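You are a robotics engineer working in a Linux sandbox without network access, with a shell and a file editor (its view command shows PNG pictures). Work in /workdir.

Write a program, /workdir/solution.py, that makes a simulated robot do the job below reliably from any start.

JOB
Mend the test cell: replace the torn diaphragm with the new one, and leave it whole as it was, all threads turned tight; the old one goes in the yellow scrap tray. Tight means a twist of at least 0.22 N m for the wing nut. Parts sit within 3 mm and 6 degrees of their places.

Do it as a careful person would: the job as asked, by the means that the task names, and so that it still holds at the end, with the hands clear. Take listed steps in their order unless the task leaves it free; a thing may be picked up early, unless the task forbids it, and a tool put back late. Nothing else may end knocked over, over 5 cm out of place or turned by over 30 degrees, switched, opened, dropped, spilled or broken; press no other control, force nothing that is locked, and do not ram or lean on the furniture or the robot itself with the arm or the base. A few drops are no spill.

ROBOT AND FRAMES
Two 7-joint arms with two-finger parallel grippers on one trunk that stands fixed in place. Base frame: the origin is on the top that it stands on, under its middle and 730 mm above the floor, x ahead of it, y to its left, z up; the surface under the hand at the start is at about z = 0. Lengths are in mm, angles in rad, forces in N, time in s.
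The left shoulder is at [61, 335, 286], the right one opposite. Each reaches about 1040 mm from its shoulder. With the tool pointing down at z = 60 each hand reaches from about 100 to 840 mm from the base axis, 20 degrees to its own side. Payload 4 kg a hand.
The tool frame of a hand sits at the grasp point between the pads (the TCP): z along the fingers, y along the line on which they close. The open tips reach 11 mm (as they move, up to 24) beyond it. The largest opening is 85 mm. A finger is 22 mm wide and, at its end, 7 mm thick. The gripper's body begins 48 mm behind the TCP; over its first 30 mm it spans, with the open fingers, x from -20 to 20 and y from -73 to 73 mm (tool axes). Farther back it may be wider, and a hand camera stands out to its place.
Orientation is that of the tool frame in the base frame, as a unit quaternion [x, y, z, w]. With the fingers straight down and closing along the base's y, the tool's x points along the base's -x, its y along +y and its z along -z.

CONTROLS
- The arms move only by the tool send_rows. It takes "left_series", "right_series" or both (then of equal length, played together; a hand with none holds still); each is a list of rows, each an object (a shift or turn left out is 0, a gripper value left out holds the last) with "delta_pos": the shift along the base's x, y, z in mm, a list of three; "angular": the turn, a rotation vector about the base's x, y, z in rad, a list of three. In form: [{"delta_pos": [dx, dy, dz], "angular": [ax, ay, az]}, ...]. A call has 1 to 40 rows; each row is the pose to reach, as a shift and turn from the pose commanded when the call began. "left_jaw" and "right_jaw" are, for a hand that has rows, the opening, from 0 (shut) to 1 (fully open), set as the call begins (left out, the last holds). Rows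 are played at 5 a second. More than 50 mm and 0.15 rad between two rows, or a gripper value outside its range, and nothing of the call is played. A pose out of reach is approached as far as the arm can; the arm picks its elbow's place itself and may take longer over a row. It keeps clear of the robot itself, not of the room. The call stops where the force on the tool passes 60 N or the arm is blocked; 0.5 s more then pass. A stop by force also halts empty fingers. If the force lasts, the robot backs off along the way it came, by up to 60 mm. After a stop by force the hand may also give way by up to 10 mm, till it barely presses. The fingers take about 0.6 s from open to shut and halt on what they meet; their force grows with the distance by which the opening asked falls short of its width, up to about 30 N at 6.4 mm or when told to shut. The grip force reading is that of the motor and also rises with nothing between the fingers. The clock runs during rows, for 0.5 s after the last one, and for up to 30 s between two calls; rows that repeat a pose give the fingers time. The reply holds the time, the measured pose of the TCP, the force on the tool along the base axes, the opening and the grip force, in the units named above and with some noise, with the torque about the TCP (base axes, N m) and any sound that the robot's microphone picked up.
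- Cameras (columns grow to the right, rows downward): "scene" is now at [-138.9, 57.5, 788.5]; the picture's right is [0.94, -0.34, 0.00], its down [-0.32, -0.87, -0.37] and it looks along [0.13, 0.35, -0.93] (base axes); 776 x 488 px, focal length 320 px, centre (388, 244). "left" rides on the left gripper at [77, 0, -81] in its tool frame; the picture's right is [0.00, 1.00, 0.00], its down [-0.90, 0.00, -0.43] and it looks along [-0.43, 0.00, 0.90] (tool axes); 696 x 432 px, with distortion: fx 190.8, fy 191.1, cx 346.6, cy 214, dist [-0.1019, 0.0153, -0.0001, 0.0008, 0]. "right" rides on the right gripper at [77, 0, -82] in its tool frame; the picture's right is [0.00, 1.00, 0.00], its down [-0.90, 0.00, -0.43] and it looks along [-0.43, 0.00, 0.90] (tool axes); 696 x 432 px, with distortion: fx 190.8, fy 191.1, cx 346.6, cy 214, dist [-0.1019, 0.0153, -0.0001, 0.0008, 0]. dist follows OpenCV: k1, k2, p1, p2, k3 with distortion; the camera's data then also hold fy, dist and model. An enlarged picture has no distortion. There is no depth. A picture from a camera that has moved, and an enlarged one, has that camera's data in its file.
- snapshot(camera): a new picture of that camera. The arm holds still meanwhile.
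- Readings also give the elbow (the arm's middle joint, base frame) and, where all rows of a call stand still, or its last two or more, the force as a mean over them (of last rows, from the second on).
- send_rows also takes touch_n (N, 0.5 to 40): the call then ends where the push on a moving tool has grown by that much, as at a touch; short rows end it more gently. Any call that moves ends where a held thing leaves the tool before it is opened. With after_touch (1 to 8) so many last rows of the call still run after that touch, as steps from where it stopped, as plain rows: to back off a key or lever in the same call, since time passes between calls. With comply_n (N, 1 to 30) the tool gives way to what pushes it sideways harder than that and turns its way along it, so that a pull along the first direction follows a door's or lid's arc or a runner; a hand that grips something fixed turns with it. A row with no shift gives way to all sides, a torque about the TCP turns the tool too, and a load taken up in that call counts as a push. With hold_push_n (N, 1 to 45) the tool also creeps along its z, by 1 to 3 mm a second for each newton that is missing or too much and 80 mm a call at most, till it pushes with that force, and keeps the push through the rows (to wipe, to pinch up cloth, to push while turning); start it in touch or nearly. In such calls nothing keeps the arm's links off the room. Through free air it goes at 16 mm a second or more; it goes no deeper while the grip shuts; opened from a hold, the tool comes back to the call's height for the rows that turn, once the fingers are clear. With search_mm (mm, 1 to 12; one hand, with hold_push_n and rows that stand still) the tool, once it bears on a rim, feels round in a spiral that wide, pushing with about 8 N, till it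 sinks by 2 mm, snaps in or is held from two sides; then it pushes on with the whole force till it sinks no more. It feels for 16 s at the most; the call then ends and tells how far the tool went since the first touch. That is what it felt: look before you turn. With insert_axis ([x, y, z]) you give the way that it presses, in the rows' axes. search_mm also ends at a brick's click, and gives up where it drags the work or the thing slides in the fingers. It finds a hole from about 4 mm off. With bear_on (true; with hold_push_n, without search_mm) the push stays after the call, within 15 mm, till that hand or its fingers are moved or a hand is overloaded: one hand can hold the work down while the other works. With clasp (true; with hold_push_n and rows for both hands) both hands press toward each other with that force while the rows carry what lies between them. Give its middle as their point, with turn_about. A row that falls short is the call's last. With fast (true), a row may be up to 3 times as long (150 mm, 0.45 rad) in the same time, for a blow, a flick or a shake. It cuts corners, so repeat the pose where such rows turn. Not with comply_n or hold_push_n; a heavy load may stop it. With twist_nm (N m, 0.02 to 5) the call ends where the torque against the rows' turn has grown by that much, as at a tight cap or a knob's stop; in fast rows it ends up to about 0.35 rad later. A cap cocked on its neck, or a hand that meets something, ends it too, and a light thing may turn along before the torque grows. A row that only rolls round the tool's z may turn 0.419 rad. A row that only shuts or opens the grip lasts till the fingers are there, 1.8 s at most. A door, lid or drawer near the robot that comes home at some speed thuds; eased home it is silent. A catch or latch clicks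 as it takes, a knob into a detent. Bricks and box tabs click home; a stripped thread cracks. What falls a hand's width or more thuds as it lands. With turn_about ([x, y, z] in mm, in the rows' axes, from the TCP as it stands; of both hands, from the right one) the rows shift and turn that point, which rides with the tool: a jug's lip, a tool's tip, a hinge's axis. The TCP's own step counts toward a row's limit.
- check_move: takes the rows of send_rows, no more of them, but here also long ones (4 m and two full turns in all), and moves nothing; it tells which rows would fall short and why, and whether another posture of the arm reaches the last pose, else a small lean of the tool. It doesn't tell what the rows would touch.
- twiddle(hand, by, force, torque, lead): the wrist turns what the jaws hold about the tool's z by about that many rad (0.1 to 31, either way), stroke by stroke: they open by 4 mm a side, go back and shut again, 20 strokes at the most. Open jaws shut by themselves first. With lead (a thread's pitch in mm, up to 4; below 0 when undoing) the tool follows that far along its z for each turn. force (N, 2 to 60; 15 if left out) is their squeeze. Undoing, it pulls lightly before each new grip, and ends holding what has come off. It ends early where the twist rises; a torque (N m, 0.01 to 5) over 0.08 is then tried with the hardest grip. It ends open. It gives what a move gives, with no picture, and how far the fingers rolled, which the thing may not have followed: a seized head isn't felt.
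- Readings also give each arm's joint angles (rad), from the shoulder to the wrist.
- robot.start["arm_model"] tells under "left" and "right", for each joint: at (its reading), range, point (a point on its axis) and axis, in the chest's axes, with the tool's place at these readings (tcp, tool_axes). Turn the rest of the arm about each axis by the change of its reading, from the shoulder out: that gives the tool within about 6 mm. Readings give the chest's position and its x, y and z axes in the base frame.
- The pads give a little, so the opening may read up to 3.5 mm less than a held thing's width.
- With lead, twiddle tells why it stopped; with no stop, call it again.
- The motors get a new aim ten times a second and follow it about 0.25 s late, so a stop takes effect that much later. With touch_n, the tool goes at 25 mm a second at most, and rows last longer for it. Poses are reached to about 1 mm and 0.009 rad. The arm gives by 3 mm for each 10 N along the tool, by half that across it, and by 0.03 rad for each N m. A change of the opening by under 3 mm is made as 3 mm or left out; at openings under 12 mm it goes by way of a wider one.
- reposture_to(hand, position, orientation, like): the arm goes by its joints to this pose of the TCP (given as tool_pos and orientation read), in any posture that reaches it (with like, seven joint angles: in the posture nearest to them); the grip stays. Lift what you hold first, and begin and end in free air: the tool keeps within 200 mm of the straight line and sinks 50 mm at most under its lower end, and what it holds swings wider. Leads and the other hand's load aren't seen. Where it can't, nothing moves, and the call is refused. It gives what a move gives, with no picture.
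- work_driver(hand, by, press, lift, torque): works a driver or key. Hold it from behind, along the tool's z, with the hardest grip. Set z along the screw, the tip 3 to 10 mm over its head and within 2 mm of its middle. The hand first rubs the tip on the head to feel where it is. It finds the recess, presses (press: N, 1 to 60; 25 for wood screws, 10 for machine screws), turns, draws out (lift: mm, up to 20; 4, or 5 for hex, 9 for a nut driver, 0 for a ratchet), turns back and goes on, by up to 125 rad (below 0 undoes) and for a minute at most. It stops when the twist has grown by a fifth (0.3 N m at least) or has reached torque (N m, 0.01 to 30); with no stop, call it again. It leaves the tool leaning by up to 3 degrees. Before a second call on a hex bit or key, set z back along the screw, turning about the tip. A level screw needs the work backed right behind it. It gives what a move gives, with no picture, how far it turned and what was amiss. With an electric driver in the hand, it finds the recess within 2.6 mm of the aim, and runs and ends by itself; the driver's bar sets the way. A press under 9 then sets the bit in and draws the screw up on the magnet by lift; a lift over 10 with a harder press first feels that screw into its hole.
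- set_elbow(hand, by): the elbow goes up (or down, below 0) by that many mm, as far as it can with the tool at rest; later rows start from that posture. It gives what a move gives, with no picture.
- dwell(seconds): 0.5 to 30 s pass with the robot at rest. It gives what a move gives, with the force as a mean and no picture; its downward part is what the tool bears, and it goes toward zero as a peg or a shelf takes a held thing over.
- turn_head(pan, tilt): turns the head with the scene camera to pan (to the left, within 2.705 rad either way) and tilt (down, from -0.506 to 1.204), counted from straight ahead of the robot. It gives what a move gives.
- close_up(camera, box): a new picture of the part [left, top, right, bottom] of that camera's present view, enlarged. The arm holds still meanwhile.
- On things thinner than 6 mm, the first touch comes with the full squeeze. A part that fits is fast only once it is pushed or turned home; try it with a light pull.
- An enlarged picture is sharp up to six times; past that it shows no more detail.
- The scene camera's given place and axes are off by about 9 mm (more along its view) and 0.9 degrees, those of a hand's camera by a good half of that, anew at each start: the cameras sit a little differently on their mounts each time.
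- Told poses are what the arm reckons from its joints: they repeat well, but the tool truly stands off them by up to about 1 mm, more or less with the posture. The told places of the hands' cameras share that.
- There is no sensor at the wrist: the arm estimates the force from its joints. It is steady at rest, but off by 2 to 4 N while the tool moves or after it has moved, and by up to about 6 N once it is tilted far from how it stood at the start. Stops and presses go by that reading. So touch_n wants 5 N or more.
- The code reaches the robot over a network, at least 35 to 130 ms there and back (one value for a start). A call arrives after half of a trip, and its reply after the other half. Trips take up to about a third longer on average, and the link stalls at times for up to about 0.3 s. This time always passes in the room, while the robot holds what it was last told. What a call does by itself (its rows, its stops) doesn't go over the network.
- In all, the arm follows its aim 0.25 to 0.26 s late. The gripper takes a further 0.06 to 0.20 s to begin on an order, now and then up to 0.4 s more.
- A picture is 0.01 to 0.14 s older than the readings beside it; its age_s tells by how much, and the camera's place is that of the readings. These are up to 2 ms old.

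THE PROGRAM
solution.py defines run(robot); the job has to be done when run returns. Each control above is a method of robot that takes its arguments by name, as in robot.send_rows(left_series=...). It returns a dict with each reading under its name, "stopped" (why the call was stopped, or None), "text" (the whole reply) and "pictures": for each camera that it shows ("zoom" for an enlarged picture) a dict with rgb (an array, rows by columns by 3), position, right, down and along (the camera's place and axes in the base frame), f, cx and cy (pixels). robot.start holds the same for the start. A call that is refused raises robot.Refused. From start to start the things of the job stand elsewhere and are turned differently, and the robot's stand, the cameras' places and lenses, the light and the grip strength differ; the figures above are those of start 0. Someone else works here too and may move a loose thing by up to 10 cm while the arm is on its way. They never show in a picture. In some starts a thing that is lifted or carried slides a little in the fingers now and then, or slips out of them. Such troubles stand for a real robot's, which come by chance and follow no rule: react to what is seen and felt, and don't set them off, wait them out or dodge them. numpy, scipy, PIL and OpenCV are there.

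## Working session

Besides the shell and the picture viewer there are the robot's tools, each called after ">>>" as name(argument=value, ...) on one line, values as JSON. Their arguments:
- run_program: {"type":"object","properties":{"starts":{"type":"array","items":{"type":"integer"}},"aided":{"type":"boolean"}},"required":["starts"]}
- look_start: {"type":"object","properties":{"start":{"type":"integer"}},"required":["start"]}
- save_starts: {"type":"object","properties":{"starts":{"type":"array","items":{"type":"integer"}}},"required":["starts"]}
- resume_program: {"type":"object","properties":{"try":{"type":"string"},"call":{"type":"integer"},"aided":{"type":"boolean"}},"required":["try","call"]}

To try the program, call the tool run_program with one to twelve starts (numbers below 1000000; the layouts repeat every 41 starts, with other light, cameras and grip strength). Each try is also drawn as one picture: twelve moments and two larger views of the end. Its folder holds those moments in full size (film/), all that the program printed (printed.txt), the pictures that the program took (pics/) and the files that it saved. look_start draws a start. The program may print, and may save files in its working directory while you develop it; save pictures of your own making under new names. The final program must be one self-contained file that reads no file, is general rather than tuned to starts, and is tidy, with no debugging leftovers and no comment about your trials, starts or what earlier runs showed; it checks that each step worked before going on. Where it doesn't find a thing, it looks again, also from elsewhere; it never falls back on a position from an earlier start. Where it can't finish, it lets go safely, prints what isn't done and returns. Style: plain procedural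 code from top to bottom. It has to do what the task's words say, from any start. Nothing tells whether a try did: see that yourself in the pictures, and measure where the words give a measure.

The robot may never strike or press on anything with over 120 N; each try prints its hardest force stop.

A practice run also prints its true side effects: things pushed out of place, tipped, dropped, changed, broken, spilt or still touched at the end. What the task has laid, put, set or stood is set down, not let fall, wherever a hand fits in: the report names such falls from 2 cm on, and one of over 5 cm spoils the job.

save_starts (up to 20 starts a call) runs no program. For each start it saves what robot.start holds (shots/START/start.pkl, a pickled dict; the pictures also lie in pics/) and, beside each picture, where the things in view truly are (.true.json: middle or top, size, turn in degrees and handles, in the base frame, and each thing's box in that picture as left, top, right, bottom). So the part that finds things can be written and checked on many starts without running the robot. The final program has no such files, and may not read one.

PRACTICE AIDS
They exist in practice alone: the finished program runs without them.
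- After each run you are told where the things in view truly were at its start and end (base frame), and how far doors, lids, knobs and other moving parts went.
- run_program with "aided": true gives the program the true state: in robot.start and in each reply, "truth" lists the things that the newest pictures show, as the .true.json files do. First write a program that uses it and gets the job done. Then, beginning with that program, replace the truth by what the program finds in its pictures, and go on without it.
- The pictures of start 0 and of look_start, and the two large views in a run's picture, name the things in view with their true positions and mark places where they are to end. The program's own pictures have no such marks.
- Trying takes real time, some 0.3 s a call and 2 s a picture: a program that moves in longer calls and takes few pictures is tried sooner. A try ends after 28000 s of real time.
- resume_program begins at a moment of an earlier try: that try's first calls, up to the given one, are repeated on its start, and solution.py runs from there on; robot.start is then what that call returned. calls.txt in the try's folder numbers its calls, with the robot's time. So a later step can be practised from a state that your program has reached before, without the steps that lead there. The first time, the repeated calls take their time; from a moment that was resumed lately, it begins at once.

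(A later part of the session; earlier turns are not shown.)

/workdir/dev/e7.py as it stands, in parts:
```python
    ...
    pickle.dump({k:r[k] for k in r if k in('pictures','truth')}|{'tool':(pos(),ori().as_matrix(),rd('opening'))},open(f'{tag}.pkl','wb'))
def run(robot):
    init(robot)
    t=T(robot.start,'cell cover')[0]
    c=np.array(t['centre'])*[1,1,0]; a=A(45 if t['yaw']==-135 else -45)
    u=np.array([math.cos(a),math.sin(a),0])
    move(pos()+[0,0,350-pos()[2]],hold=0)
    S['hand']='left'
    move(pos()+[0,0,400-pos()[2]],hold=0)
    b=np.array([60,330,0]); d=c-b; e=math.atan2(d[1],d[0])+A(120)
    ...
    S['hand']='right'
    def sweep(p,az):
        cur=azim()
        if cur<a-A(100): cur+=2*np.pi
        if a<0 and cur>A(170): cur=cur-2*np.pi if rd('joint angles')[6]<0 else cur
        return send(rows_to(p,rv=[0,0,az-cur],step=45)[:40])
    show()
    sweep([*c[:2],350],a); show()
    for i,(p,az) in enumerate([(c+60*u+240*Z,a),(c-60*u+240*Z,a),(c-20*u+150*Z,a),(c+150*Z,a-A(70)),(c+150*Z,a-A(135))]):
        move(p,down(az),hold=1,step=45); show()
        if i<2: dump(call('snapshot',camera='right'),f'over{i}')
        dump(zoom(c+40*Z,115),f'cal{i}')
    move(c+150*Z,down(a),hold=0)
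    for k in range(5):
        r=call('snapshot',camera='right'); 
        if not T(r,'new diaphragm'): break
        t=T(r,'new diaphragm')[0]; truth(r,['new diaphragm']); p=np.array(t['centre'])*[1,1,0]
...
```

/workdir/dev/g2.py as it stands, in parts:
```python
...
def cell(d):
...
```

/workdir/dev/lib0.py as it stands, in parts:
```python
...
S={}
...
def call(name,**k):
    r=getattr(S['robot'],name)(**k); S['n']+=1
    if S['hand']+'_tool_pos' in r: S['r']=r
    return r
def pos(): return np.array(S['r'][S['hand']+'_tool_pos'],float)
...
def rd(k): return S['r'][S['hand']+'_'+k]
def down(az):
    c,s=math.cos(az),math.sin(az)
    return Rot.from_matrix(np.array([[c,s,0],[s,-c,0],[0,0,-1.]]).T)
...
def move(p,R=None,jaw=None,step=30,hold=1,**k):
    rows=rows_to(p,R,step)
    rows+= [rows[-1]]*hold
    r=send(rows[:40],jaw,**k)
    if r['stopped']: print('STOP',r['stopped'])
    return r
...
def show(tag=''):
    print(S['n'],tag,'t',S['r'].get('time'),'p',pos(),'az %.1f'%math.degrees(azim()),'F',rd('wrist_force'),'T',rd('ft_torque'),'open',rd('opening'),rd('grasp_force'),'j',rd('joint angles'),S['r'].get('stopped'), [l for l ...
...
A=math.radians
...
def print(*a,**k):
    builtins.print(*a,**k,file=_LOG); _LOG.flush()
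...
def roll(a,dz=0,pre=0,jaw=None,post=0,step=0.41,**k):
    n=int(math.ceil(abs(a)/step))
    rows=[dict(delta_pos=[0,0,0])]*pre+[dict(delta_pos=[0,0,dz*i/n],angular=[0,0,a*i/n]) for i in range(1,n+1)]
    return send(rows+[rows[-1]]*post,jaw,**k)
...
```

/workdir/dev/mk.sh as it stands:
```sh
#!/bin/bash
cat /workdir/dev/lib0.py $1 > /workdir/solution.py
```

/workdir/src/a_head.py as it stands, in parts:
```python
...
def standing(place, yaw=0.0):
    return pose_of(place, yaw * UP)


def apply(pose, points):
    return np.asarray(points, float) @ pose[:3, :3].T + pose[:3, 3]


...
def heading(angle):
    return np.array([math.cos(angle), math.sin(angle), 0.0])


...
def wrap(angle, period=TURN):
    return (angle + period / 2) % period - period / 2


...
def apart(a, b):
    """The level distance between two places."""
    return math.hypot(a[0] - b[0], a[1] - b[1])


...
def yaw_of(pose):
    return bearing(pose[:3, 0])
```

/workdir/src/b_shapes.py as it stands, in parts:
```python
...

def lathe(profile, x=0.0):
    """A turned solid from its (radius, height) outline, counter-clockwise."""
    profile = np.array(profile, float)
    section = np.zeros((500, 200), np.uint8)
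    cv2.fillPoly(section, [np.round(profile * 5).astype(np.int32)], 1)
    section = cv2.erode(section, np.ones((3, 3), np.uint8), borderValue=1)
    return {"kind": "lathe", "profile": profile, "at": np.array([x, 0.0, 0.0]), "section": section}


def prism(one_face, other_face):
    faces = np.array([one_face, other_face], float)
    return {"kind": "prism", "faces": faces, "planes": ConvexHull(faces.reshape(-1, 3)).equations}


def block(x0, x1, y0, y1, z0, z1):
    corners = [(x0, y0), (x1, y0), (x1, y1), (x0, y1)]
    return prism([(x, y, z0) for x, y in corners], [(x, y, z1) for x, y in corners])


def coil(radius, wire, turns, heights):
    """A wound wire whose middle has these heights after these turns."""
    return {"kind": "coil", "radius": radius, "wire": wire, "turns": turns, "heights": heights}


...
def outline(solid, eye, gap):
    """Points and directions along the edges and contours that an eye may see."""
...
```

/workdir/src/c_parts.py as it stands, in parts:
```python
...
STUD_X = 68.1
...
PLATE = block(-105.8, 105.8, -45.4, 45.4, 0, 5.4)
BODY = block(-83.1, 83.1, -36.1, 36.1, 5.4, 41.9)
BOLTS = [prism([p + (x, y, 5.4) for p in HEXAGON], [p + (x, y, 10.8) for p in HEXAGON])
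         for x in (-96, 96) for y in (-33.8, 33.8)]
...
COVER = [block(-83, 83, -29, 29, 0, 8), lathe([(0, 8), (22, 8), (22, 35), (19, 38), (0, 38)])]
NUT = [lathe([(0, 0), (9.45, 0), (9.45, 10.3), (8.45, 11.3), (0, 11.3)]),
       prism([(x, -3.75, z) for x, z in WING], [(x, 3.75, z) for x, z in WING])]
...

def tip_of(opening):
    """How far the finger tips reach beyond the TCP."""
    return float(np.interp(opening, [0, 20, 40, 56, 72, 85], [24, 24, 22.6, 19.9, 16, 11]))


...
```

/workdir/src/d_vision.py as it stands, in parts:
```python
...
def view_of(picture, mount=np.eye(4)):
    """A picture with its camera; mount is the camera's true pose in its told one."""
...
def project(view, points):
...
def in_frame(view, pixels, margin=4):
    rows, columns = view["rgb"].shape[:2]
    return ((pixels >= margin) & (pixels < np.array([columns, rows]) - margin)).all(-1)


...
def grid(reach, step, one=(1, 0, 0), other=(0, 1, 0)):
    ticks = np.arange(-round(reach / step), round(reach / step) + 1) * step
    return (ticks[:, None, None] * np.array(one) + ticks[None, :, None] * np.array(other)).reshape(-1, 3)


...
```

View /workdir/pics/m.png

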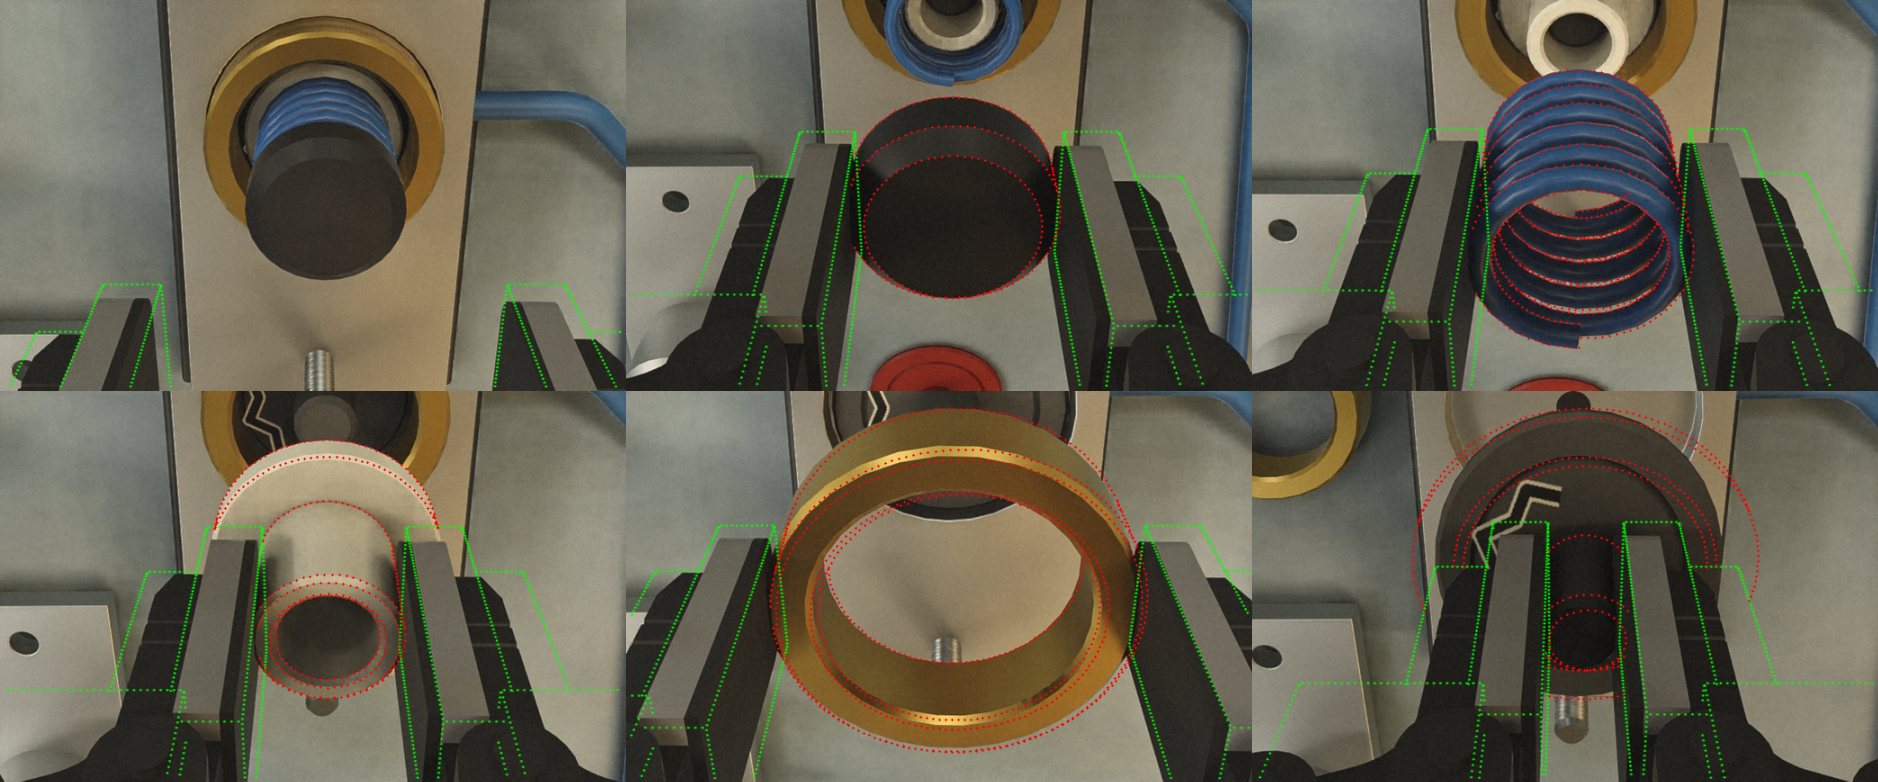

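```bash
cd /workdir; python3 - <<'EOF'
s=open('dev/e7.py').read()
head=s[s.index('def run(robot)'):s.index("    for i,(p,az) in enumerate")]
head=head.replace('show()','pass')
body='''    print([ (round(j['range'][0],2),round(j['range'][1],2)) for j in robot.start['arm_model']['right']['joints']] if 'joints' in robot.start['arm_model']['right'] else robot.start['arm_model']['right'])
    for s in (-1,1):
        n=c+s*68*u
        move(n+[0,0,150],down(a),jaw=50,hold=0,step=45); print('nut',n,rd('joint angles'),rd('elbow'))
        d=math.degrees(math.atan2(n[1]+330,n[0]-60)); out=''
        lo=int(round((d-190)/10)*10)
        for az in range(lo,lo+390,10):
            rv=[0,0,A(az)-a]
            r=call('check_move',right_series=[dict(delta_pos=[0,0,0],angular=rv),dict(delta_pos=[0,0,-51],angular=rv)])
            bad='right hand would fall short' in r
            out+=('%d:%s '%(az,'X' if bad else '.'))
            if bad: last=r['text']
        print('dir %.0f'%d,out)
    try: print(last)
    except: pass
    print(r.keys())
    roll(A(d-90)-a); print(rd('joint angles'),rd('elbow'))
    for k in range(4):
        roll(np.pi); print(S['r']['time'],pos(),rd('joint angles'),rd('elbow'))
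        roll(-np.pi); print(S['r']['time'],pos(),rd('joint angles'),rd('elbow'))
    r=call('set_elbow',hand='right',by=100); print(S['r']['time'],pos(),rd('joint angles'),rd('elbow'),r['text'][-200:])
'''
open('dev/e9.py','w').write(head+body)
EOF
bash dev/mk.sh dev/e9.py
```

```text
(no output)
```

>>> run_program(starts=[0,10,35,7], aided=true)

```text
start 0: the program ran to its end; ended at 45 s after 94 calls; force stops 0; side effects: none; picture: runs/015_start0/film.png
truly, at the start (base frame, mm): new diaphragm middle [5.0, 247.0, 10.0], turned 50.0 degrees; clamp ring middle [85.0, 156.0, 46.0], turned -135.0 degrees; cell cover middle [85.0, 156.0, 72.0], turned -135.0 degrees; wing nut middle [133.0, 204.0, 75.0], turned -135.0 degrees; wing nut middle [37.0, 107.0, 75.0], turned -135.0 degrees; yellow scrap tray top [251.0, 279.0, 4.0], turned -135.0 degrees; leaflet middle [270.0, -27.0, 133.0], turned -131.0 degrees; air hose middle [388.0, 516.0, 3.0]; hose plug middle [471.0, 567.0, 8.0], turned -32.0 degrees; hose plug middle [440.0, 598.0, 8.0], turned 103.0 degrees; air hose middle [318.0, 586.0, 3.0]; hose plug middle [400.0, 638.0, 8.0], turned -19.0 degrees; hose plug middle [369.0, 669.0, 8.0], turned 122.0 degrees; scrap tray middle [251.0, 279.0, 14.0], turned -135.0 degrees
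truly, at the end (base frame, mm): new diaphragm middle [5.0, 247.0, 10.0], turned 50.0 degrees; cell cover middle [85.0, 156.0, 72.0], turned -135.0 degrees; wing nut middle [133.0, 204.0, 75.0], turned -135.0 degrees; wing nut middle [37.0, 107.0, 75.0], turned -135.0 degrees; yellow scrap tray top [251.0, 279.0, 4.0], turned -135.0 degrees; scrap tray middle [251.0, 279.0, 14.0], turned -135.0 degrees; leaflet middle [270.0, -27.0, 133.0], turned -131.0 degrees; hose plug middle [440.0, 598.0, 8.0], turned 103.0 degrees; hose plug middle [400.0, 638.0, 8.0], turned -19.0 degrees; hose plug middle [471.0, 567.0, 8.0], turned -32.0 degrees; hose plug middle [369.0, 669.0, 8.0], turned 122.0 degrees; air hose middle [388.0, 516.0, 3.0]; air hose middle [318.0, 586.0, 3.0]

start 10: the program ran to its end; ended at 45 s after 94 calls; force stops 0; side effects: none; picture: runs/015_start10/film.png
truly, at the start (base frame, mm): new diaphragm middle [260.0, 175.0, 10.0], turned 179.0 degrees; clamp ring middle [156.0, 226.0, 46.0], turned -135.0 degrees; cell cover middle [156.0, 226.0, 72.0], turned -135.0 degrees; wing nut middle [204.0, 274.0, 75.0], turned -135.0 degrees; wing nut middle [107.0, 178.0, 75.0], turned -135.0 degrees; yellow scrap tray top [322.0, 350.0, 4.0], turned -135.0 degrees; leaflet middle [346.0, 4.0, 133.0], turned -140.0 degrees; air hose middle [459.0, 587.0, 3.0]; scrap tray middle [322.0, 350.0, 14.0], turned -135.0 degrees; air hose middle [388.0, 657.0, 3.0]; hose plug middle [542.0, 638.0, 8.0], turned -32.0 degrees; hose plug middle [511.0, 669.0, 8.0], turned 103.0 degrees; hose plug middle [471.0, 708.0, 8.0], turned -19.0 degrees; hose plug middle [440.0, 740.0, 8.0], turned 122.0 degrees
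truly, at the end (base frame, mm): new diaphragm middle [260.0, 175.0, 10.0], turned 179.0 degrees; clamp ring middle [156.0, 226.0, 46.0], turned -135.0 degrees; cell cover middle [156.0, 226.0, 72.0], turned -135.0 degrees; wing nut middle [204.0, 274.0, 75.0], turned -135.0 degrees; wing nut middle [107.0, 178.0, 75.0], turned -135.0 degrees; yellow scrap tray top [322.0, 350.0, 4.0], turned -135.0 degrees; scrap tray middle [322.0, 350.0, 14.0], turned -135.0 degrees; leaflet middle [346.0, 4.0, 133.0], turned -140.0 degrees; air hose middle [459.0, 587.0, 3.0]; air hose middle [388.0, 657.0, 3.0]

start 35: the program ran to its end; ended at 52 s after 94 calls; force stops 0; side effects: none; picture: runs/015_start35/film.png
truly, at the start (base frame, mm): new diaphragm middle [52.0, 167.0, 10.0], turned -95.0 degrees; clamp ring middle [191.0, 262.0, 46.0], turned -135.0 degrees; cell cover middle [191.0, 262.0, 72.0], turned -135.0 degrees; wing nut middle [239.0, 310.0, 75.0], turned -135.0 degrees; wing nut middle [143.0, 214.0, 75.0], turned -135.0 degrees; yellow scrap tray top [357.0, 385.0, 4.0], turned -135.0 degrees; leaflet middle [414.0, 57.0, 133.0], turned -137.0 degrees; scrap tray middle [357.0, 385.0, 14.0], turned -135.0 degrees; air hose middle [494.0, 622.0, 3.0]; air hose middle [424.0, 692.0, 3.0]; hose plug middle [546.0, 704.0, 8.0], turned 103.0 degrees; hose plug middle [577.0, 673.0, 8.0], turned -32.0 degrees; hose plug middle [506.0, 744.0, 8.0], turned -19.0 degrees; hose plug middle [475.0, 775.0, 8.0], turned 122.0 degrees
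truly, at the end (base frame, mm): new diaphragm middle [52.0, 167.0, 10.0], turned -95.0 degrees; clamp ring middle [191.0, 262.0, 46.0], turned -135.0 degrees; cell cover middle [191.0, 262.0, 72.0], turned -135.0 degrees; wing nut middle [239.0, 310.0, 75.0], turned -135.0 degrees; wing nut middle [143.0, 214.0, 75.0], turned -135.0 degrees; yellow scrap tray top [357.0, 385.0, 4.0], turned -135.0 degrees; scrap tray middle [357.0, 385.0, 14.0], turned -135.0 degrees; leaflet middle [414.0, 57.0, 133.0], turned -137.0 degrees; air hose middle [494.0, 622.0, 3.0]; air hose middle [424.0, 692.0, 3.0]

start 7: the program ran to its end; ended at 51 s after 94 calls; force stops 0; side effects: none; picture: runs/015_start7/film.png
truly, at the start (base frame, mm): new diaphragm middle [323.0, -608.0, 10.0], turned -28.0 degrees; clamp ring middle [339.0, -481.0, 46.0], turned -45.0 degrees; cell cover middle [339.0, -481.0, 72.0], turned -45.0 degrees; wing nut middle [291.0, -433.0, 75.0], turned -45.0 degrees; wing nut middle [388.0, -529.0, 75.0], turned -45.0 degrees; yellow scrap tray top [216.0, -315.0, 4.0], turned -45.0 degrees; leaflet middle [560.0, -266.0, 133.0], turned -51.0 degrees; scrap tray middle [216.0, -315.0, 14.0], turned -45.0 degrees
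truly, at the end (base frame, mm): new diaphragm middle [323.0, -608.0, 10.0], turned -28.0 degrees; clamp ring middle [339.0, -481.0, 46.0], turned -45.0 degrees; cell cover middle [339.0, -481.0, 72.0], turned -45.0 degrees; wing nut middle [291.0, -433.0, 75.0], turned -45.0 degrees; wing nut middle [388.0, -529.0, 75.0], turned -45.0 degrees; yellow scrap tray top [216.0, -315.0, 4.0], turned -45.0 degrees; scrap tray middle [216.0, -315.0, 14.0], turned -45.0 degrees; leaflet middle [560.0, -266.0, 133.0], turned -51.0 degrees; blanking plug middle [655.0, -762.0, 12.0], turned -56.0 degrees; stud cap middle [608.0, -809.0, 12.0], turned -43.0 degrees; stud cap middle [562.0, -855.0, 12.0], turned -35.0 degrees; cable grommet middle [515.0, -901.0, 15.0], turned -37.0 degrees; gaiter middle [703.0, -812.0, 18.0], turned -47.0 degrees; square bung middle [656.0, -857.0, 9.0], turned -35.0 degrees
```

```bash
cd /workdir; for s in 0 10 35 7; do echo == $s; tail -n +2 runs/015_start$s/log.txt | grep -v '^left_\|^right_\|^chest\|^head\|dict_keys' | cut -c1-420; done; head -1 runs/015_start0/log.txt | cut -c1-1200; grep dict_keys runs/015_start0/log.txt
```

```text
== 0
nut [ 36.92 107.92   0.  ] [1.822, 0.485, 0.291, 1.785, -0.178, 0.892, -0.663] [16.1, -137.0, 657.2]
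dir 93 -100:. -90:. -80:. -70:. -60:. -50:. -40:. -30:. -20:. -10:. 0:. 10:. 20:. 30:. 40:. 50:. 60:. 70:. 80:. 90:. 100:. 110:. 120:. 130:. 140:. 150:. 160:. 170:. 180:. 190:. 200:. 210:. 220:. 230:. 240:. 250:. 260:. 270:. 280:. 
nut [133.08 204.08   0.  ] [1.595, 0.689, 0.279, 1.407, -0.195, 1.075, -0.504] [59.0, -60.9, 610.1]
dir 82 -110:. -100:. -90:. -80:. -70:. -60:. -50:. -40:. -30:. -20:. -10:. 0:. 10:. 20:. 30:. 40:. 50:. 60:. 70:. 80:X 90:X 100:X 110:X 120:X 130:X 140:X 150:X 160:X 170:X 180:X 190:X 200:X 210:X 220:X 230:X 240:X 250:X 260:X 270:X 
right hand would fall short: row 1 (row 1: the arm would meet the other arm; short by 0.0 mm and 3.351 rad; another posture of the arm reaches the last pose)
[1.908, 0.806, 0.887, 1.426, -0.641, 1.21, -1.089] [-33.9, -37.0, 572.9]
21.1 [133.4 204.7 149.9] [1.302, 0.696, -0.23, 1.393, 0.169, 1.068, -0.208] [137.0, -72.0, 609.0]
24.4 [133.2 203.8 149.3] [1.908, 0.812, 0.894, 1.422, -0.648, 1.218, -2.738] [-34.2, -36.0, 572.0]
27.9 [132.5 204.8 149.5] [0.853, 1.133, -1.419, 1.379, 1.115, 1.513, -0.836] [317.0, -51.9, 470.0]
30.8 [131.8 204.7 150.5] [1.899, 0.801, 0.867, 1.421, -0.627, 1.208, -2.754] [-30.9, -38.0, 575.0]
33.7 [132.8 204.5 149.6] [0.857, 1.127, -1.408, 1.374, 1.105, 1.51, -0.852] [314.8, -52.1, 472.0]
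37.3 [133.5 203.9 149.3] [1.904, 0.805, 0.88, 1.424, -0.634, 1.206, -2.759] [-33.0, -37.0, 574.0]
40.4 [133.  203.7 149.9] [0.949, 0.895, -0.979, 1.382, 0.754, 1.253, -0.644] [256.0, -71.0, 552.9]
43.3 [133.5 203.9 150.2] [1.901, 0.805, 0.878, 1.421, -0.632, 1.213, -2.77] [-31.9, -37.0, 574.2]
44.8 [133.5 204.  149.9] [1.731, 0.717, 0.532, 1.414, -0.382, 1.114, -2.948] [21.1, -52.7, 601.0] 01.0]
right hand out of reach, approached as far as the arm can: row 1
== 10
nut [107.92 177.92   0.  ] [1.695, 0.63, 0.361, 1.532, -0.25, 1.021, -0.476] [34.9, -82.1, 625.2]
dir 85 -110:. -100:. -90:. -80:. -70:. -60:. -50:. -40:. -30:. -20:. -10:. 0:. 10:. 20:. 30:. 40:. 50:. 60:. 70:. 80:. 90:. 100:. 110:. 120:. 130:. 140:. 150:. 160:. 170:. 180:. 190:. 200:. 210:. 220:. 230:. 240:. 250:. 260:. 270:. 
nut [204.08 274.08   0.  ] [1.477, 0.883, 0.335, 1.016, -0.271, 1.283, -0.389] [96.9, -5.1, 550.9]
dir 77 -110:. -100:. -90:. -80:. -70:. -60:. -50:. -40:. -30:. -20:. -10:. 0:. 10:. 20:. 30:. 40:. 50:. 60:. 70:. 80:. 90:. 100:. 110:. 120:. 130:. 140:. 150:X 160:X 170:X 180:X 190:X 200:X 210:X 220:X 230:X 240:X 250:X 260:X 270:X 
right hand would fall short: row 1, 2 (row 1: the arm would meet the other arm; short by 0.0 mm and 2.251 rad; another posture of the arm reaches the last pose)
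[1.74, 1.038, 1.073, 1.037, -0.862, 1.475, -1.112] [7.0, 32.0, 495.0]
22.1 [204.9 274.2 149.7] [1.002, 1.03, -0.906, 0.997, 0.757, 1.403, 0.723] [260.0, -32.0, 507.2]
25.1 [203.8 274.2 149.6] [1.759, 1.063, 1.143, 1.044, -0.922, 1.499, -1.538] [0.1, 36.2, 486.2]
27.9 [204.2 274.7 150.9] [0.949, 1.115, -1.15, 0.993, 0.969, 1.499, 0.637] [285.9, -29.9, 476.1]
30.8 [204.  274.5 150. ] [1.758, 1.066, 1.148, 1.035, -0.925, 1.51, -1.539] [0.1, 35.8, 484.1]
33.6 [204.5 275.  150.2] [0.953, 1.115, -1.147, 0.99, 0.967, 1.499, 0.641] [285.1, -29.1, 476.1]
36.5 [203.3 274.3 150.5] [1.758, 1.063, 1.147, 1.04, -0.925, 1.506, -1.532] [0.1, 36.0, 484.8]
39.4 [204.9 274.4 150.7] [0.955, 1.114, -1.14, 0.984, 0.96, 1.503, 0.646] [284.1, -29.2, 476.9]
42.3 [203.4 274.4 150. ] [1.759, 1.065, 1.147, 1.04, -0.925, 1.504, -1.536] [-0.0, 35.9, 485.1]
44.6 [204.1 274.4 150.2] [1.475, 0.881, 0.33, 1.019, -0.264, 1.278, -1.864] [96.9, -6.0, 552.0] 2.0]
right hand out of reach, approached as far as the arm can: row 1
== 35
nut [142.92 213.92   0.  ] [1.539, 0.705, 0.36, 0.995, -0.23, 1.48, -0.452] [75.0, -55.9, 605.0]
dir 81 -110:. -100:. -90:. -80:. -70:. -60:. -50:. -40:. -30:. -20:. -10:. 0:. 10:. 20:. 30:. 40:. 50:. 60:. 70:. 80:. 90:. 100:. 110:. 120:X 130:X 140:X 150:X 160:X 170:. 180:. 190:. 200:. 210:. 220:. 230:. 240:. 250:. 260:. 270:. 
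nut [239.08 310.08   0.  ] [1.405, 1.014, 0.351, 0.73, -0.298, 1.433, -0.387] [125.2, 22.9, 506.0]
dir 74 -120:. -110:. -100:. -90:. -80:. -70:. -60:. -50:. -40:. -30:. -20:. -10:. 0:. 10:. 20:. 30:. 40:. 50:. 60:. 70:. 80:. 90:. 100:. 110:. 120:. 130:. 140:. 150:. 160:. 170:. 180:. 190:. 200:. 210:. 220:. 230:. 240:. 250:. 260:. 
right hand would fall short: row 2 (row 2: the arm would meet the other arm; short by 26.0 mm and 0.0 rad; no clear posture reaches the last pose from here; it does with the tool turned by [0.087, 0.244, 0.0] rad about the base axes)
[1.578, 1.107, 0.983, 0.757, -0.84, 1.555, -1.244] [65.2, 49.0, 469.9]
26.1 [239.4 310.3 151.3] [1.072, 1.114, -0.831, 0.71, 0.724, 1.51, 1.297] [245.9, -4.4, 476.0]
29.4 [239.  310.9 150.9] [1.545, 1.073, 0.831, 0.754, -0.707, 1.511, -1.286] [77.0, 42.2, 483.0]
32.8 [239.1 310.8 151.3] [1.079, 1.114, -0.812, 0.703, 0.709, 1.511, 1.302] [243.9, -3.0, 476.1]
36.8 [239.4 310.6 150.2] [1.553, 1.077, 0.859, 0.766, -0.735, 1.511, -1.267] [74.0, 41.9, 481.0]
40.1 [239.3 310.7 150. ] [1.066, 1.127, -0.873, 0.705, 0.764, 1.524, 1.29] [248.8, -2.8, 471.1]
43.4 [239.6 311.5 150.2] [1.541, 1.066, 0.805, 0.763, -0.684, 1.496, -1.299] [77.9, 40.0, 485.0]
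46.8 [240.2 311.3 150.1] [1.086, 1.105, -0.771, 0.705, 0.674, 1.497, 1.319] [241.0, -2.8, 479.0]
50.0 [239.  311.4 150.7] [1.567, 1.093, 0.927, 0.759, -0.792, 1.534, -1.262] [69.1, 46.0, 475.1]
52.2 [239.7 311.  150.6] [1.37, 1.004, 0.237, 0.742, -0.204, 1.408, -1.482] [136.0, 17.1, 511.1] 11.1]
right hand out of reach, approached as far as the arm can: row 1
== 7
nut [ 290.92 -432.92    0.  ] [0.091, 0.129, 0.578, 2.347, -0.112, 0.684, -0.218] [118.0, -331.3, 702.9]
dir -24 -210:. -200:. -190:. -180:. -170:. -160:. -150:. -140:. -130:. -120:. -110:. -100:. -90:. -80:. -70:. -60:. -50:. -40:. -30:. -20:. -10:. 0:. 10:. 20:. 30:. 40:. 50:. 60:. 70:. 80:. 90:. 100:. 110:. 120:. 130:. 140:. 150:. 160:. 170:. 
nut [ 387.08 -529.08    0.  ] [-0.099, 0.415, 0.602, 1.97, -0.311, 0.846, 0.082] [232.1, -354.0, 669.2]
dir -31 -220:. -210:. -200:. -190:. -180:. -170:. -160:. -150:. -140:. -130:. -120:. -110:. -100:. -90:. -80:. -70:. -60:. -50:. -40:. -30:. -20:. -10:. 0:. 10:. 20:. 30:. 40:. 50:. 60:. 70:. 80:. 90:. 100:. 110:. 120:. 130:. 140:. 150:. 160:. 
[0.356, 0.88, 1.553, 1.984, -0.925, 1.295, -0.592] [371.9, -227.1, 548.9]
26.2 [ 387.  -528.8  150.7] [-1.121, 0.51, -0.805, 1.936, 0.475, 0.892, 1.101] [141.1, -514.9, 654.9]
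29.7 [ 386.6 -529.1  150.5] [0.353, 0.873, 1.548, 1.986, -0.923, 1.29, -0.586] [369.9, -227.9, 552.0]
33.4 [ 387.4 -528.7  150.8] [-1.117, 0.506, -0.796, 1.936, 0.468, 0.888, 1.101] [141.1, -513.0, 656.1]
36.9 [ 387.2 -529.2  150. ] [0.349, 0.876, 1.545, 1.979, -0.92, 1.297, -0.592] [371.9, -229.1, 549.9]
40.4 [ 387.9 -528.2  150.5] [-1.121, 0.511, -0.808, 1.936, 0.476, 0.89, 1.089] [140.9, -515.0, 655.1]
43.3 [ 388.  -528.2  150.5] [0.353, 0.876, 1.548, 1.983, -0.925, 1.297, -0.595] [370.9, -228.1, 550.1]
46.2 [ 387.8 -528.4  150.2] [-1.122, 0.511, -0.805, 1.936, 0.473, 0.888, 1.1] [140.9, -514.9, 655.1]
49.0 [ 388.4 -528.   150.7] [0.358, 0.874, 1.548, 1.984, -0.923, 1.292, -0.592] [369.9, -227.1, 551.0]
50.9 [ 387.7 -528.5  150.6] [0.155, 0.52, 0.997, 1.976, -0.543, 0.941, -0.998] [272.0, -305.0, 648.0] 997, 1.976, -0.543, 0.941, -0.998]
{'at': [0.87773, 0.43057, 0.01292, 1.26222, -0.00541, 1.44845, 2.27643], 'range': [[-3.05433, 3.05433], [-2.19911, 2.19911], [-3.05433, 3.05433], [0.03491, 2.53073], [-3.05433, 3.05433], [-2.04204, 2.04204], [-3.05433, 3.05433]], 'point': [[60.0, -330.0, -128.3], [64.1, -333.4, 0.0], [125.1, -270.0, 191.2], [176.4, -198.3, 382.4], [305.6, -36.6, 357.0], [373.7, 43.5, 344.1], [373.6, 43.7, 176.7]], 'axis': [[0.0, 0.0, 1.0], [-0.7693, 0.6388, 0.0], [-0.2666, -0.3211, -0.9088], [-0.7618, 0.6478, -0.0054], [-0.6435, -0.7558, 0.1215], [-0.7614, 0.6483, 0.0], [-0.0003, -0.0004, 1.0]], 'slides': [False, False, False, False, False, False, False], 'tcp': [373.6, 43.8, 34.6], 'tool_axes': [[-1.0, -0.0003, -0.0003], [-0.0003, 1.0, 0.0004], [0.0003, 0.0004, -1.0]]}
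dict_keys(['stopped', 'text', 'right hand would fall short', 'truth', 'pictures'])
```

```bash
cd /workdir; python3 - <<'EOF'
s=open('src/c_parts.py').read()
s=s.replace('''

def tip_of(''','''TRAY = [block(-65, 65, -55, 55, 0, 28)]


def moved(solid, x, z):
    if solid["kind"] == "prism":
        return prism(*(solid["faces"] + (x, 0, z)))
    return lathe(solid["profile"] + (0, z), x)


CLOSED_CELL = ([PLATE] + BOLTS + [BODY] + [moved(solid, 0, 53) for solid in COVER]
               + [moved(solid, x, 61) for x in (-STUD_X, STUD_X) for solid in NUT])
CELL_SHADES = [0.25] + [1.0] * 4 + [0.75, 1.0, 1.0] + [0.6, 0.18] * 2


def tip_of(''')
open('src/c_parts.py','w').write(s)
EOF
cat > src/e_scene.py <<'EOF'
def on_level(view, pixels, height):
    """Where the sight lines through pixels of an undistorted view meet a level plane."""
    rays = np.c_[(np.asarray(pixels) + 0.5 - view["centre"]) / view["focal"], np.ones(len(pixels))] @ view["pose"][:3, :3].T
    eye = view["pose"][:3, 3]
    return eye + rays * ((height - eye[2]) / np.minimum(rays[:, 2:], -0.05))


def cell_candidates(view, count):
    """Where the head camera's picture looks most like a drawing of the closed cell."""
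    grey = cv2.GaussianBlur(np.log(view["rgb"].astype(np.float32).mean(2) + 15), (0, 0), 0.8)
    grey = cv2.copyMakeBorder(grey, 200, 200, 200, 200, cv2.BORDER_REPLICATE)
    corners = [outline(solid, 1e3 * UP, 6)[0] for solid in CLOSED_CELL]
    found = []
    for place in grid(900, 100):
        middle = project(view, place + 40 * UP)
        if np.linalg.norm(place) > 950 or not in_frame(view, middle, -10):
            continue
        column, row = np.round(middle).astype(int) + 200
        for yaw in np.arange(0, 180, 7.5) * DEG:
            drawing = np.ones((240, 240), np.float32)
            for points, shade in zip(corners, CELL_SHADES):
                pixels = project(view, apply(standing(place, yaw), points)) - middle + 120
                cv2.fillConvexPoly(drawing, cv2.convexHull(np.round(pixels).astype(np.int32)), shade)
            mask = cv2.dilate((drawing < 1).astype(np.uint8), np.ones((9, 9), np.uint8))
            cv2.fillConvexPoly(mask, cv2.convexHull(cv2.findNonZero(mask)), 1)
            x, y, w, h = cv2.boundingRect(mask)
            drawing = cv2.GaussianBlur(np.log(drawing), (0, 0), 1.2)[y:y + h, x:x + w]
            window = grey[row + y - 150:row + y + h - 90, column + x - 150:column + x + w - 90]
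            scores = cv2.matchTemplate(window, drawing, cv2.TM_CCOEFF_NORMED, mask=mask[y:y + h, x:x + w])
            score, at = cv2.minMaxLoc(np.where(np.abs(scores) <= 1, scores, 0))[1::2]
            found.append((score, standing(on_level(view, [middle + at - 30], 40)[0] - 40 * UP, yaw)))
    best = []
    for score, pose in sorted(found, key=lambda pair: -pair[0]):
        if len(best) < count and all(apart(pose[:3, 3], other[:3, 3]) > 60 for _, other in best):
            best.append((score, pose))
    return best


EOF
cat > dev/g8.py <<'EOF'
exec(open('/workdir/dev/off.py').read())
for s in sorted(int(x) for x in os.listdir('/workdir/shots'))[int(sys.argv[1])::2]:
    d=pickle.load(open(f'/workdir/shots/{s}/start.pkl','rb'))
    t=[t for c in('scene','left','right') for t in json.load(open(f'/workdir/shots/{s}/pics/000_{c}.true.json'))['things'] if t['name']=='cell cover'][0]
    t0=time.time(); b=cell_candidates(view_of(d['pictures']['scene']),3)
    print(s,[(round(x,2),int(apart(p[:3,3],t['centre'])),int(wrap(yaw_of(p)/DEG-t['yaw'],180))) for x,p in b],round(time.time()-t0,1))
EOF
(python3 dev/g8.py 0 > /tmp/a.txt & python3 dev/g8.py 1 > /tmp/b.txt; wait; cat /tmp/a.txt /tmp/b.txt | sort -n | awk '{printf "%s | ", $0; if (NR%2==0) print ""}')
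```

```text
Traceback (most recent call last):
  File "/workdir/dev/g8.py", line 5, in <module>
    t0=time.time(); b=cell_candidates(view_of(d['pictures']['scene']),3)
                      ~~~~~~~~~~~~~~~^^^^^^^^^^^^^^^^^^^^^^^^^^^^^^^^^^^
  File "/workdir/src/e_scene.py", line 23, in cell_candidates
    cv2.fillConvexPoly(drawing, cv2.convexHull(np.round(pixels).astype(np.int32)), shade)
    ~~~~~~~~~~~~~~~~~~^^^^^^^^^^^^^^^^^^^^^^^^^^^^^^^^^^^^^^^^^^^^^^^^^^^^^^^^^^^^^^^^^^^
cv2.error: OpenCV(4.12.0) /io/opencv/modules/imgproc/src/drawing.cpp:2404: error: (-215:Assertion failed) points.checkVector(2, CV_32S) >= 0 in function 'fillConvexPoly'

Traceback (most recent call last):
  File "/workdir/dev/g8.py", line 5, in <module>
    t0=time.time(); b=cell_candidates(view_of(d['pictures']['scene']),3)
                      ~~~~~~~~~~~~~~~^^^^^^^^^^^^^^^^^^^^^^^^^^^^^^^^^^^
  File "/workdir/src/e_scene.py", line 23, in cell_candidates
    cv2.fillConvexPoly(drawing, cv2.convexHull(np.round(pixels).astype(np.int32)), shade)
    ~~~~~~~~~~~~~~~~~~^^^^^^^^^^^^^^^^^^^^^^^^^^^^^^^^^^^^^^^^^^^^^^^^^^^^^^^^^^^^^^^^^^^
cv2.error: OpenCV(4.12.0) /io/opencv/modules/imgproc/src/drawing.cpp:2404: error: (-215:Assertion failed) points.checkVector(2, CV_32S) >= 0 in function 'fillConvexPoly'
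```

```bash
cd /workdir; python3 - <<'EOF'
s=open('src/b_shapes.py').read()
s=s.replace('''def lathe(profile, x=0.0):''','''def hoops(profile):
    return np.array([r * heading(i * TURN / 16) + z * UP for r, z in profile for i in range(16)])


def lathe(profile, x=0.0):''')
s=s.replace('''    return {"kind": "lathe", "profile": profile, "at": np.array([x, 0.0, 0.0]), "section": section}''','''    return {"kind": "lathe", "profile": profile, "at": np.array([x, 0.0, 0.0]), "section": section,
            "corners": hoops(profile) + (x, 0, 0)}''')
s=s.replace('''    return {"kind": "prism", "faces": faces, "planes": ConvexHull(faces.reshape(-1, 3)).equations}''','''    corners = faces.reshape(-1, 3)
    return {"kind": "prism", "faces": faces, "planes": ConvexHull(corners).equations, "corners": corners}''')
s=s.replace('''    return {"kind": "coil", "radius": radius, "wire": wire, "turns": turns, "heights": heights}''','''    return {"kind": "coil", "radius": radius, "wire": wire, "turns": turns, "heights": heights,
            "corners": hoops([(radius + wire, heights[0] - wire), (radius + wire, heights[-1] + wire)])}''')
open('src/b_shapes.py','w').write(s)
s=open('src/e_scene.py').read()
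s=s.replace('''    corners = [outline(solid, 1e3 * UP, 6)[0] for solid in CLOSED_CELL]
''','').replace('''for points, shade in zip(corners, CELL_SHADES)''','for solid, shade in zip(CLOSED_CELL, CELL_SHADES)').replace('apply(standing(place, yaw), points))','apply(standing(place, yaw), solid["corners"]))')
open('src/e_scene.py','w').write(s)
EOF
(python3 dev/g8.py 0 > /tmp/a.txt & python3 dev/g8.py 1 > /tmp/b.txt; wait; cat /tmp/a.txt /tmp/b.txt | sort -n | tr -d '(),[]' | awk '{printf "%s | ", $0; if (NR%2==0) print ""}')
```

```text
0 0.77 9 0 0.48 474 -15 0.48 692 -90 23.3 | 1 0.68 14 0 0.58 316 -90 0.47 772 -7 22.3 | 
2 0.69 12 0 0.57 317 -90 0.45 837 -75 22.8 | 3 0.71 7 0 0.54 249 7 0.53 319 -90 23.9 | 
4 0.74 5 0 0.61 234 7 0.59 308 -90 26.0 | 5 0.68 14 0 0.61 306 -90 0.47 190 15 24.1 | 
6 0.72 3 0 0.57 307 -90 0.51 763 -90 29.9 | 7 0.81 11 0 0.46 126 -7 0.43 478 -7 22.2 | 
8 0.66 8 0 0.55 311 -90 0.46 193 7 27.7 | 9 0.66 7 0 0.48 699 52 0.48 195 7 27.9 | 
10 0.71 4 0 0.48 755 -7 0.46 170 37 19.1 | 11 0.63 5 0 0.55 322 -90 0.5 760 -7 24.9 | 
12 0.7 12 0 0.47 295 -90 0.46 453 -67 25.0 | 13 0.67 11 0 0.48 588 0 0.47 433 -90 23.2 | 
14 0.64 4 0 0.55 321 -90 0.52 243 7 20.7 | 15 0.72 7 0 0.62 320 -90 0.6 238 7 23.3 | 
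16 0.79 11 0 0.5 714 0 0.5 987 0 16.3 | 17 0.71 11 0 0.48 733 -7 0.48 684 -90 22.6 | 
18 0.7 3 0 0.47 746 -7 0.47 243 7 23.1 | 19 0.68 5 0 0.63 315 -90 0.53 235 7 22.2 | 
20 0.8 14 0 0.48 510 -7 0.47 689 -90 17.4 | 21 0.64 18 0 0.57 294 -90 0.52 224 7 20.7 | 
22 0.68 2 0 0.56 325 -90 0.52 200 7 22.8 | 23 0.63 1 0 0.46 741 -7 0.46 302 -90 23.5 | 
24 0.68 10 0 0.57 322 -90 0.47 752 -15 24.2 | 25 0.71 15 0 0.6 323 -90 0.5 245 7 23.3 | 
27 0.65 28 0 0.49 280 -90 0.49 158 37 30.0 | 28 0.76 9 0 0.59 316 -90 0.48 449 7 24.1 | 
29 0.78 16 0 0.54 308 -90 0.47 236 7 20.2 | 30 0.74 8 0 0.46 706 -90 0.46 891 -90 20.6 | 
31 0.67 6 0 0.57 314 -90 0.44 198 7 25.0 | 32 0.72 14 0 0.61 326 -90 0.51 190 7 21.1 | 
33 0.64 20 0 0.58 312 -90 0.5 233 0 25.2 | 34 0.67 4 0 0.55 320 -90 0.44 698 0 25.1 | 
35 0.68 16 0 0.51 504 -22 0.47 964 -90 20.6 | 36 0.63 13 0 0.49 383 -90 0.47 771 -7 21.2 | 
37 0.75 9 0 0.56 319 -90 0.47 758 -90 23.9 | 38 0.61 7 0 0.45 171 37 0.44 518 0 23.9 | 
39 0.67 18 0 0.45 787 0 0.45 267 -15 14.7 | 40 0.75 13 0 0.5 287 -90 0.46 660 -90 22.0 | 
41 0.76 18 0 0.46 730 -7 0.45 503 -7 24.8 | 42 0.68 21 0 0.54 338 -90 0.49 211 7 24.3 | 
48 0.8 12 0 0.5 712 0 0.48 534 15 15.7 | 
```

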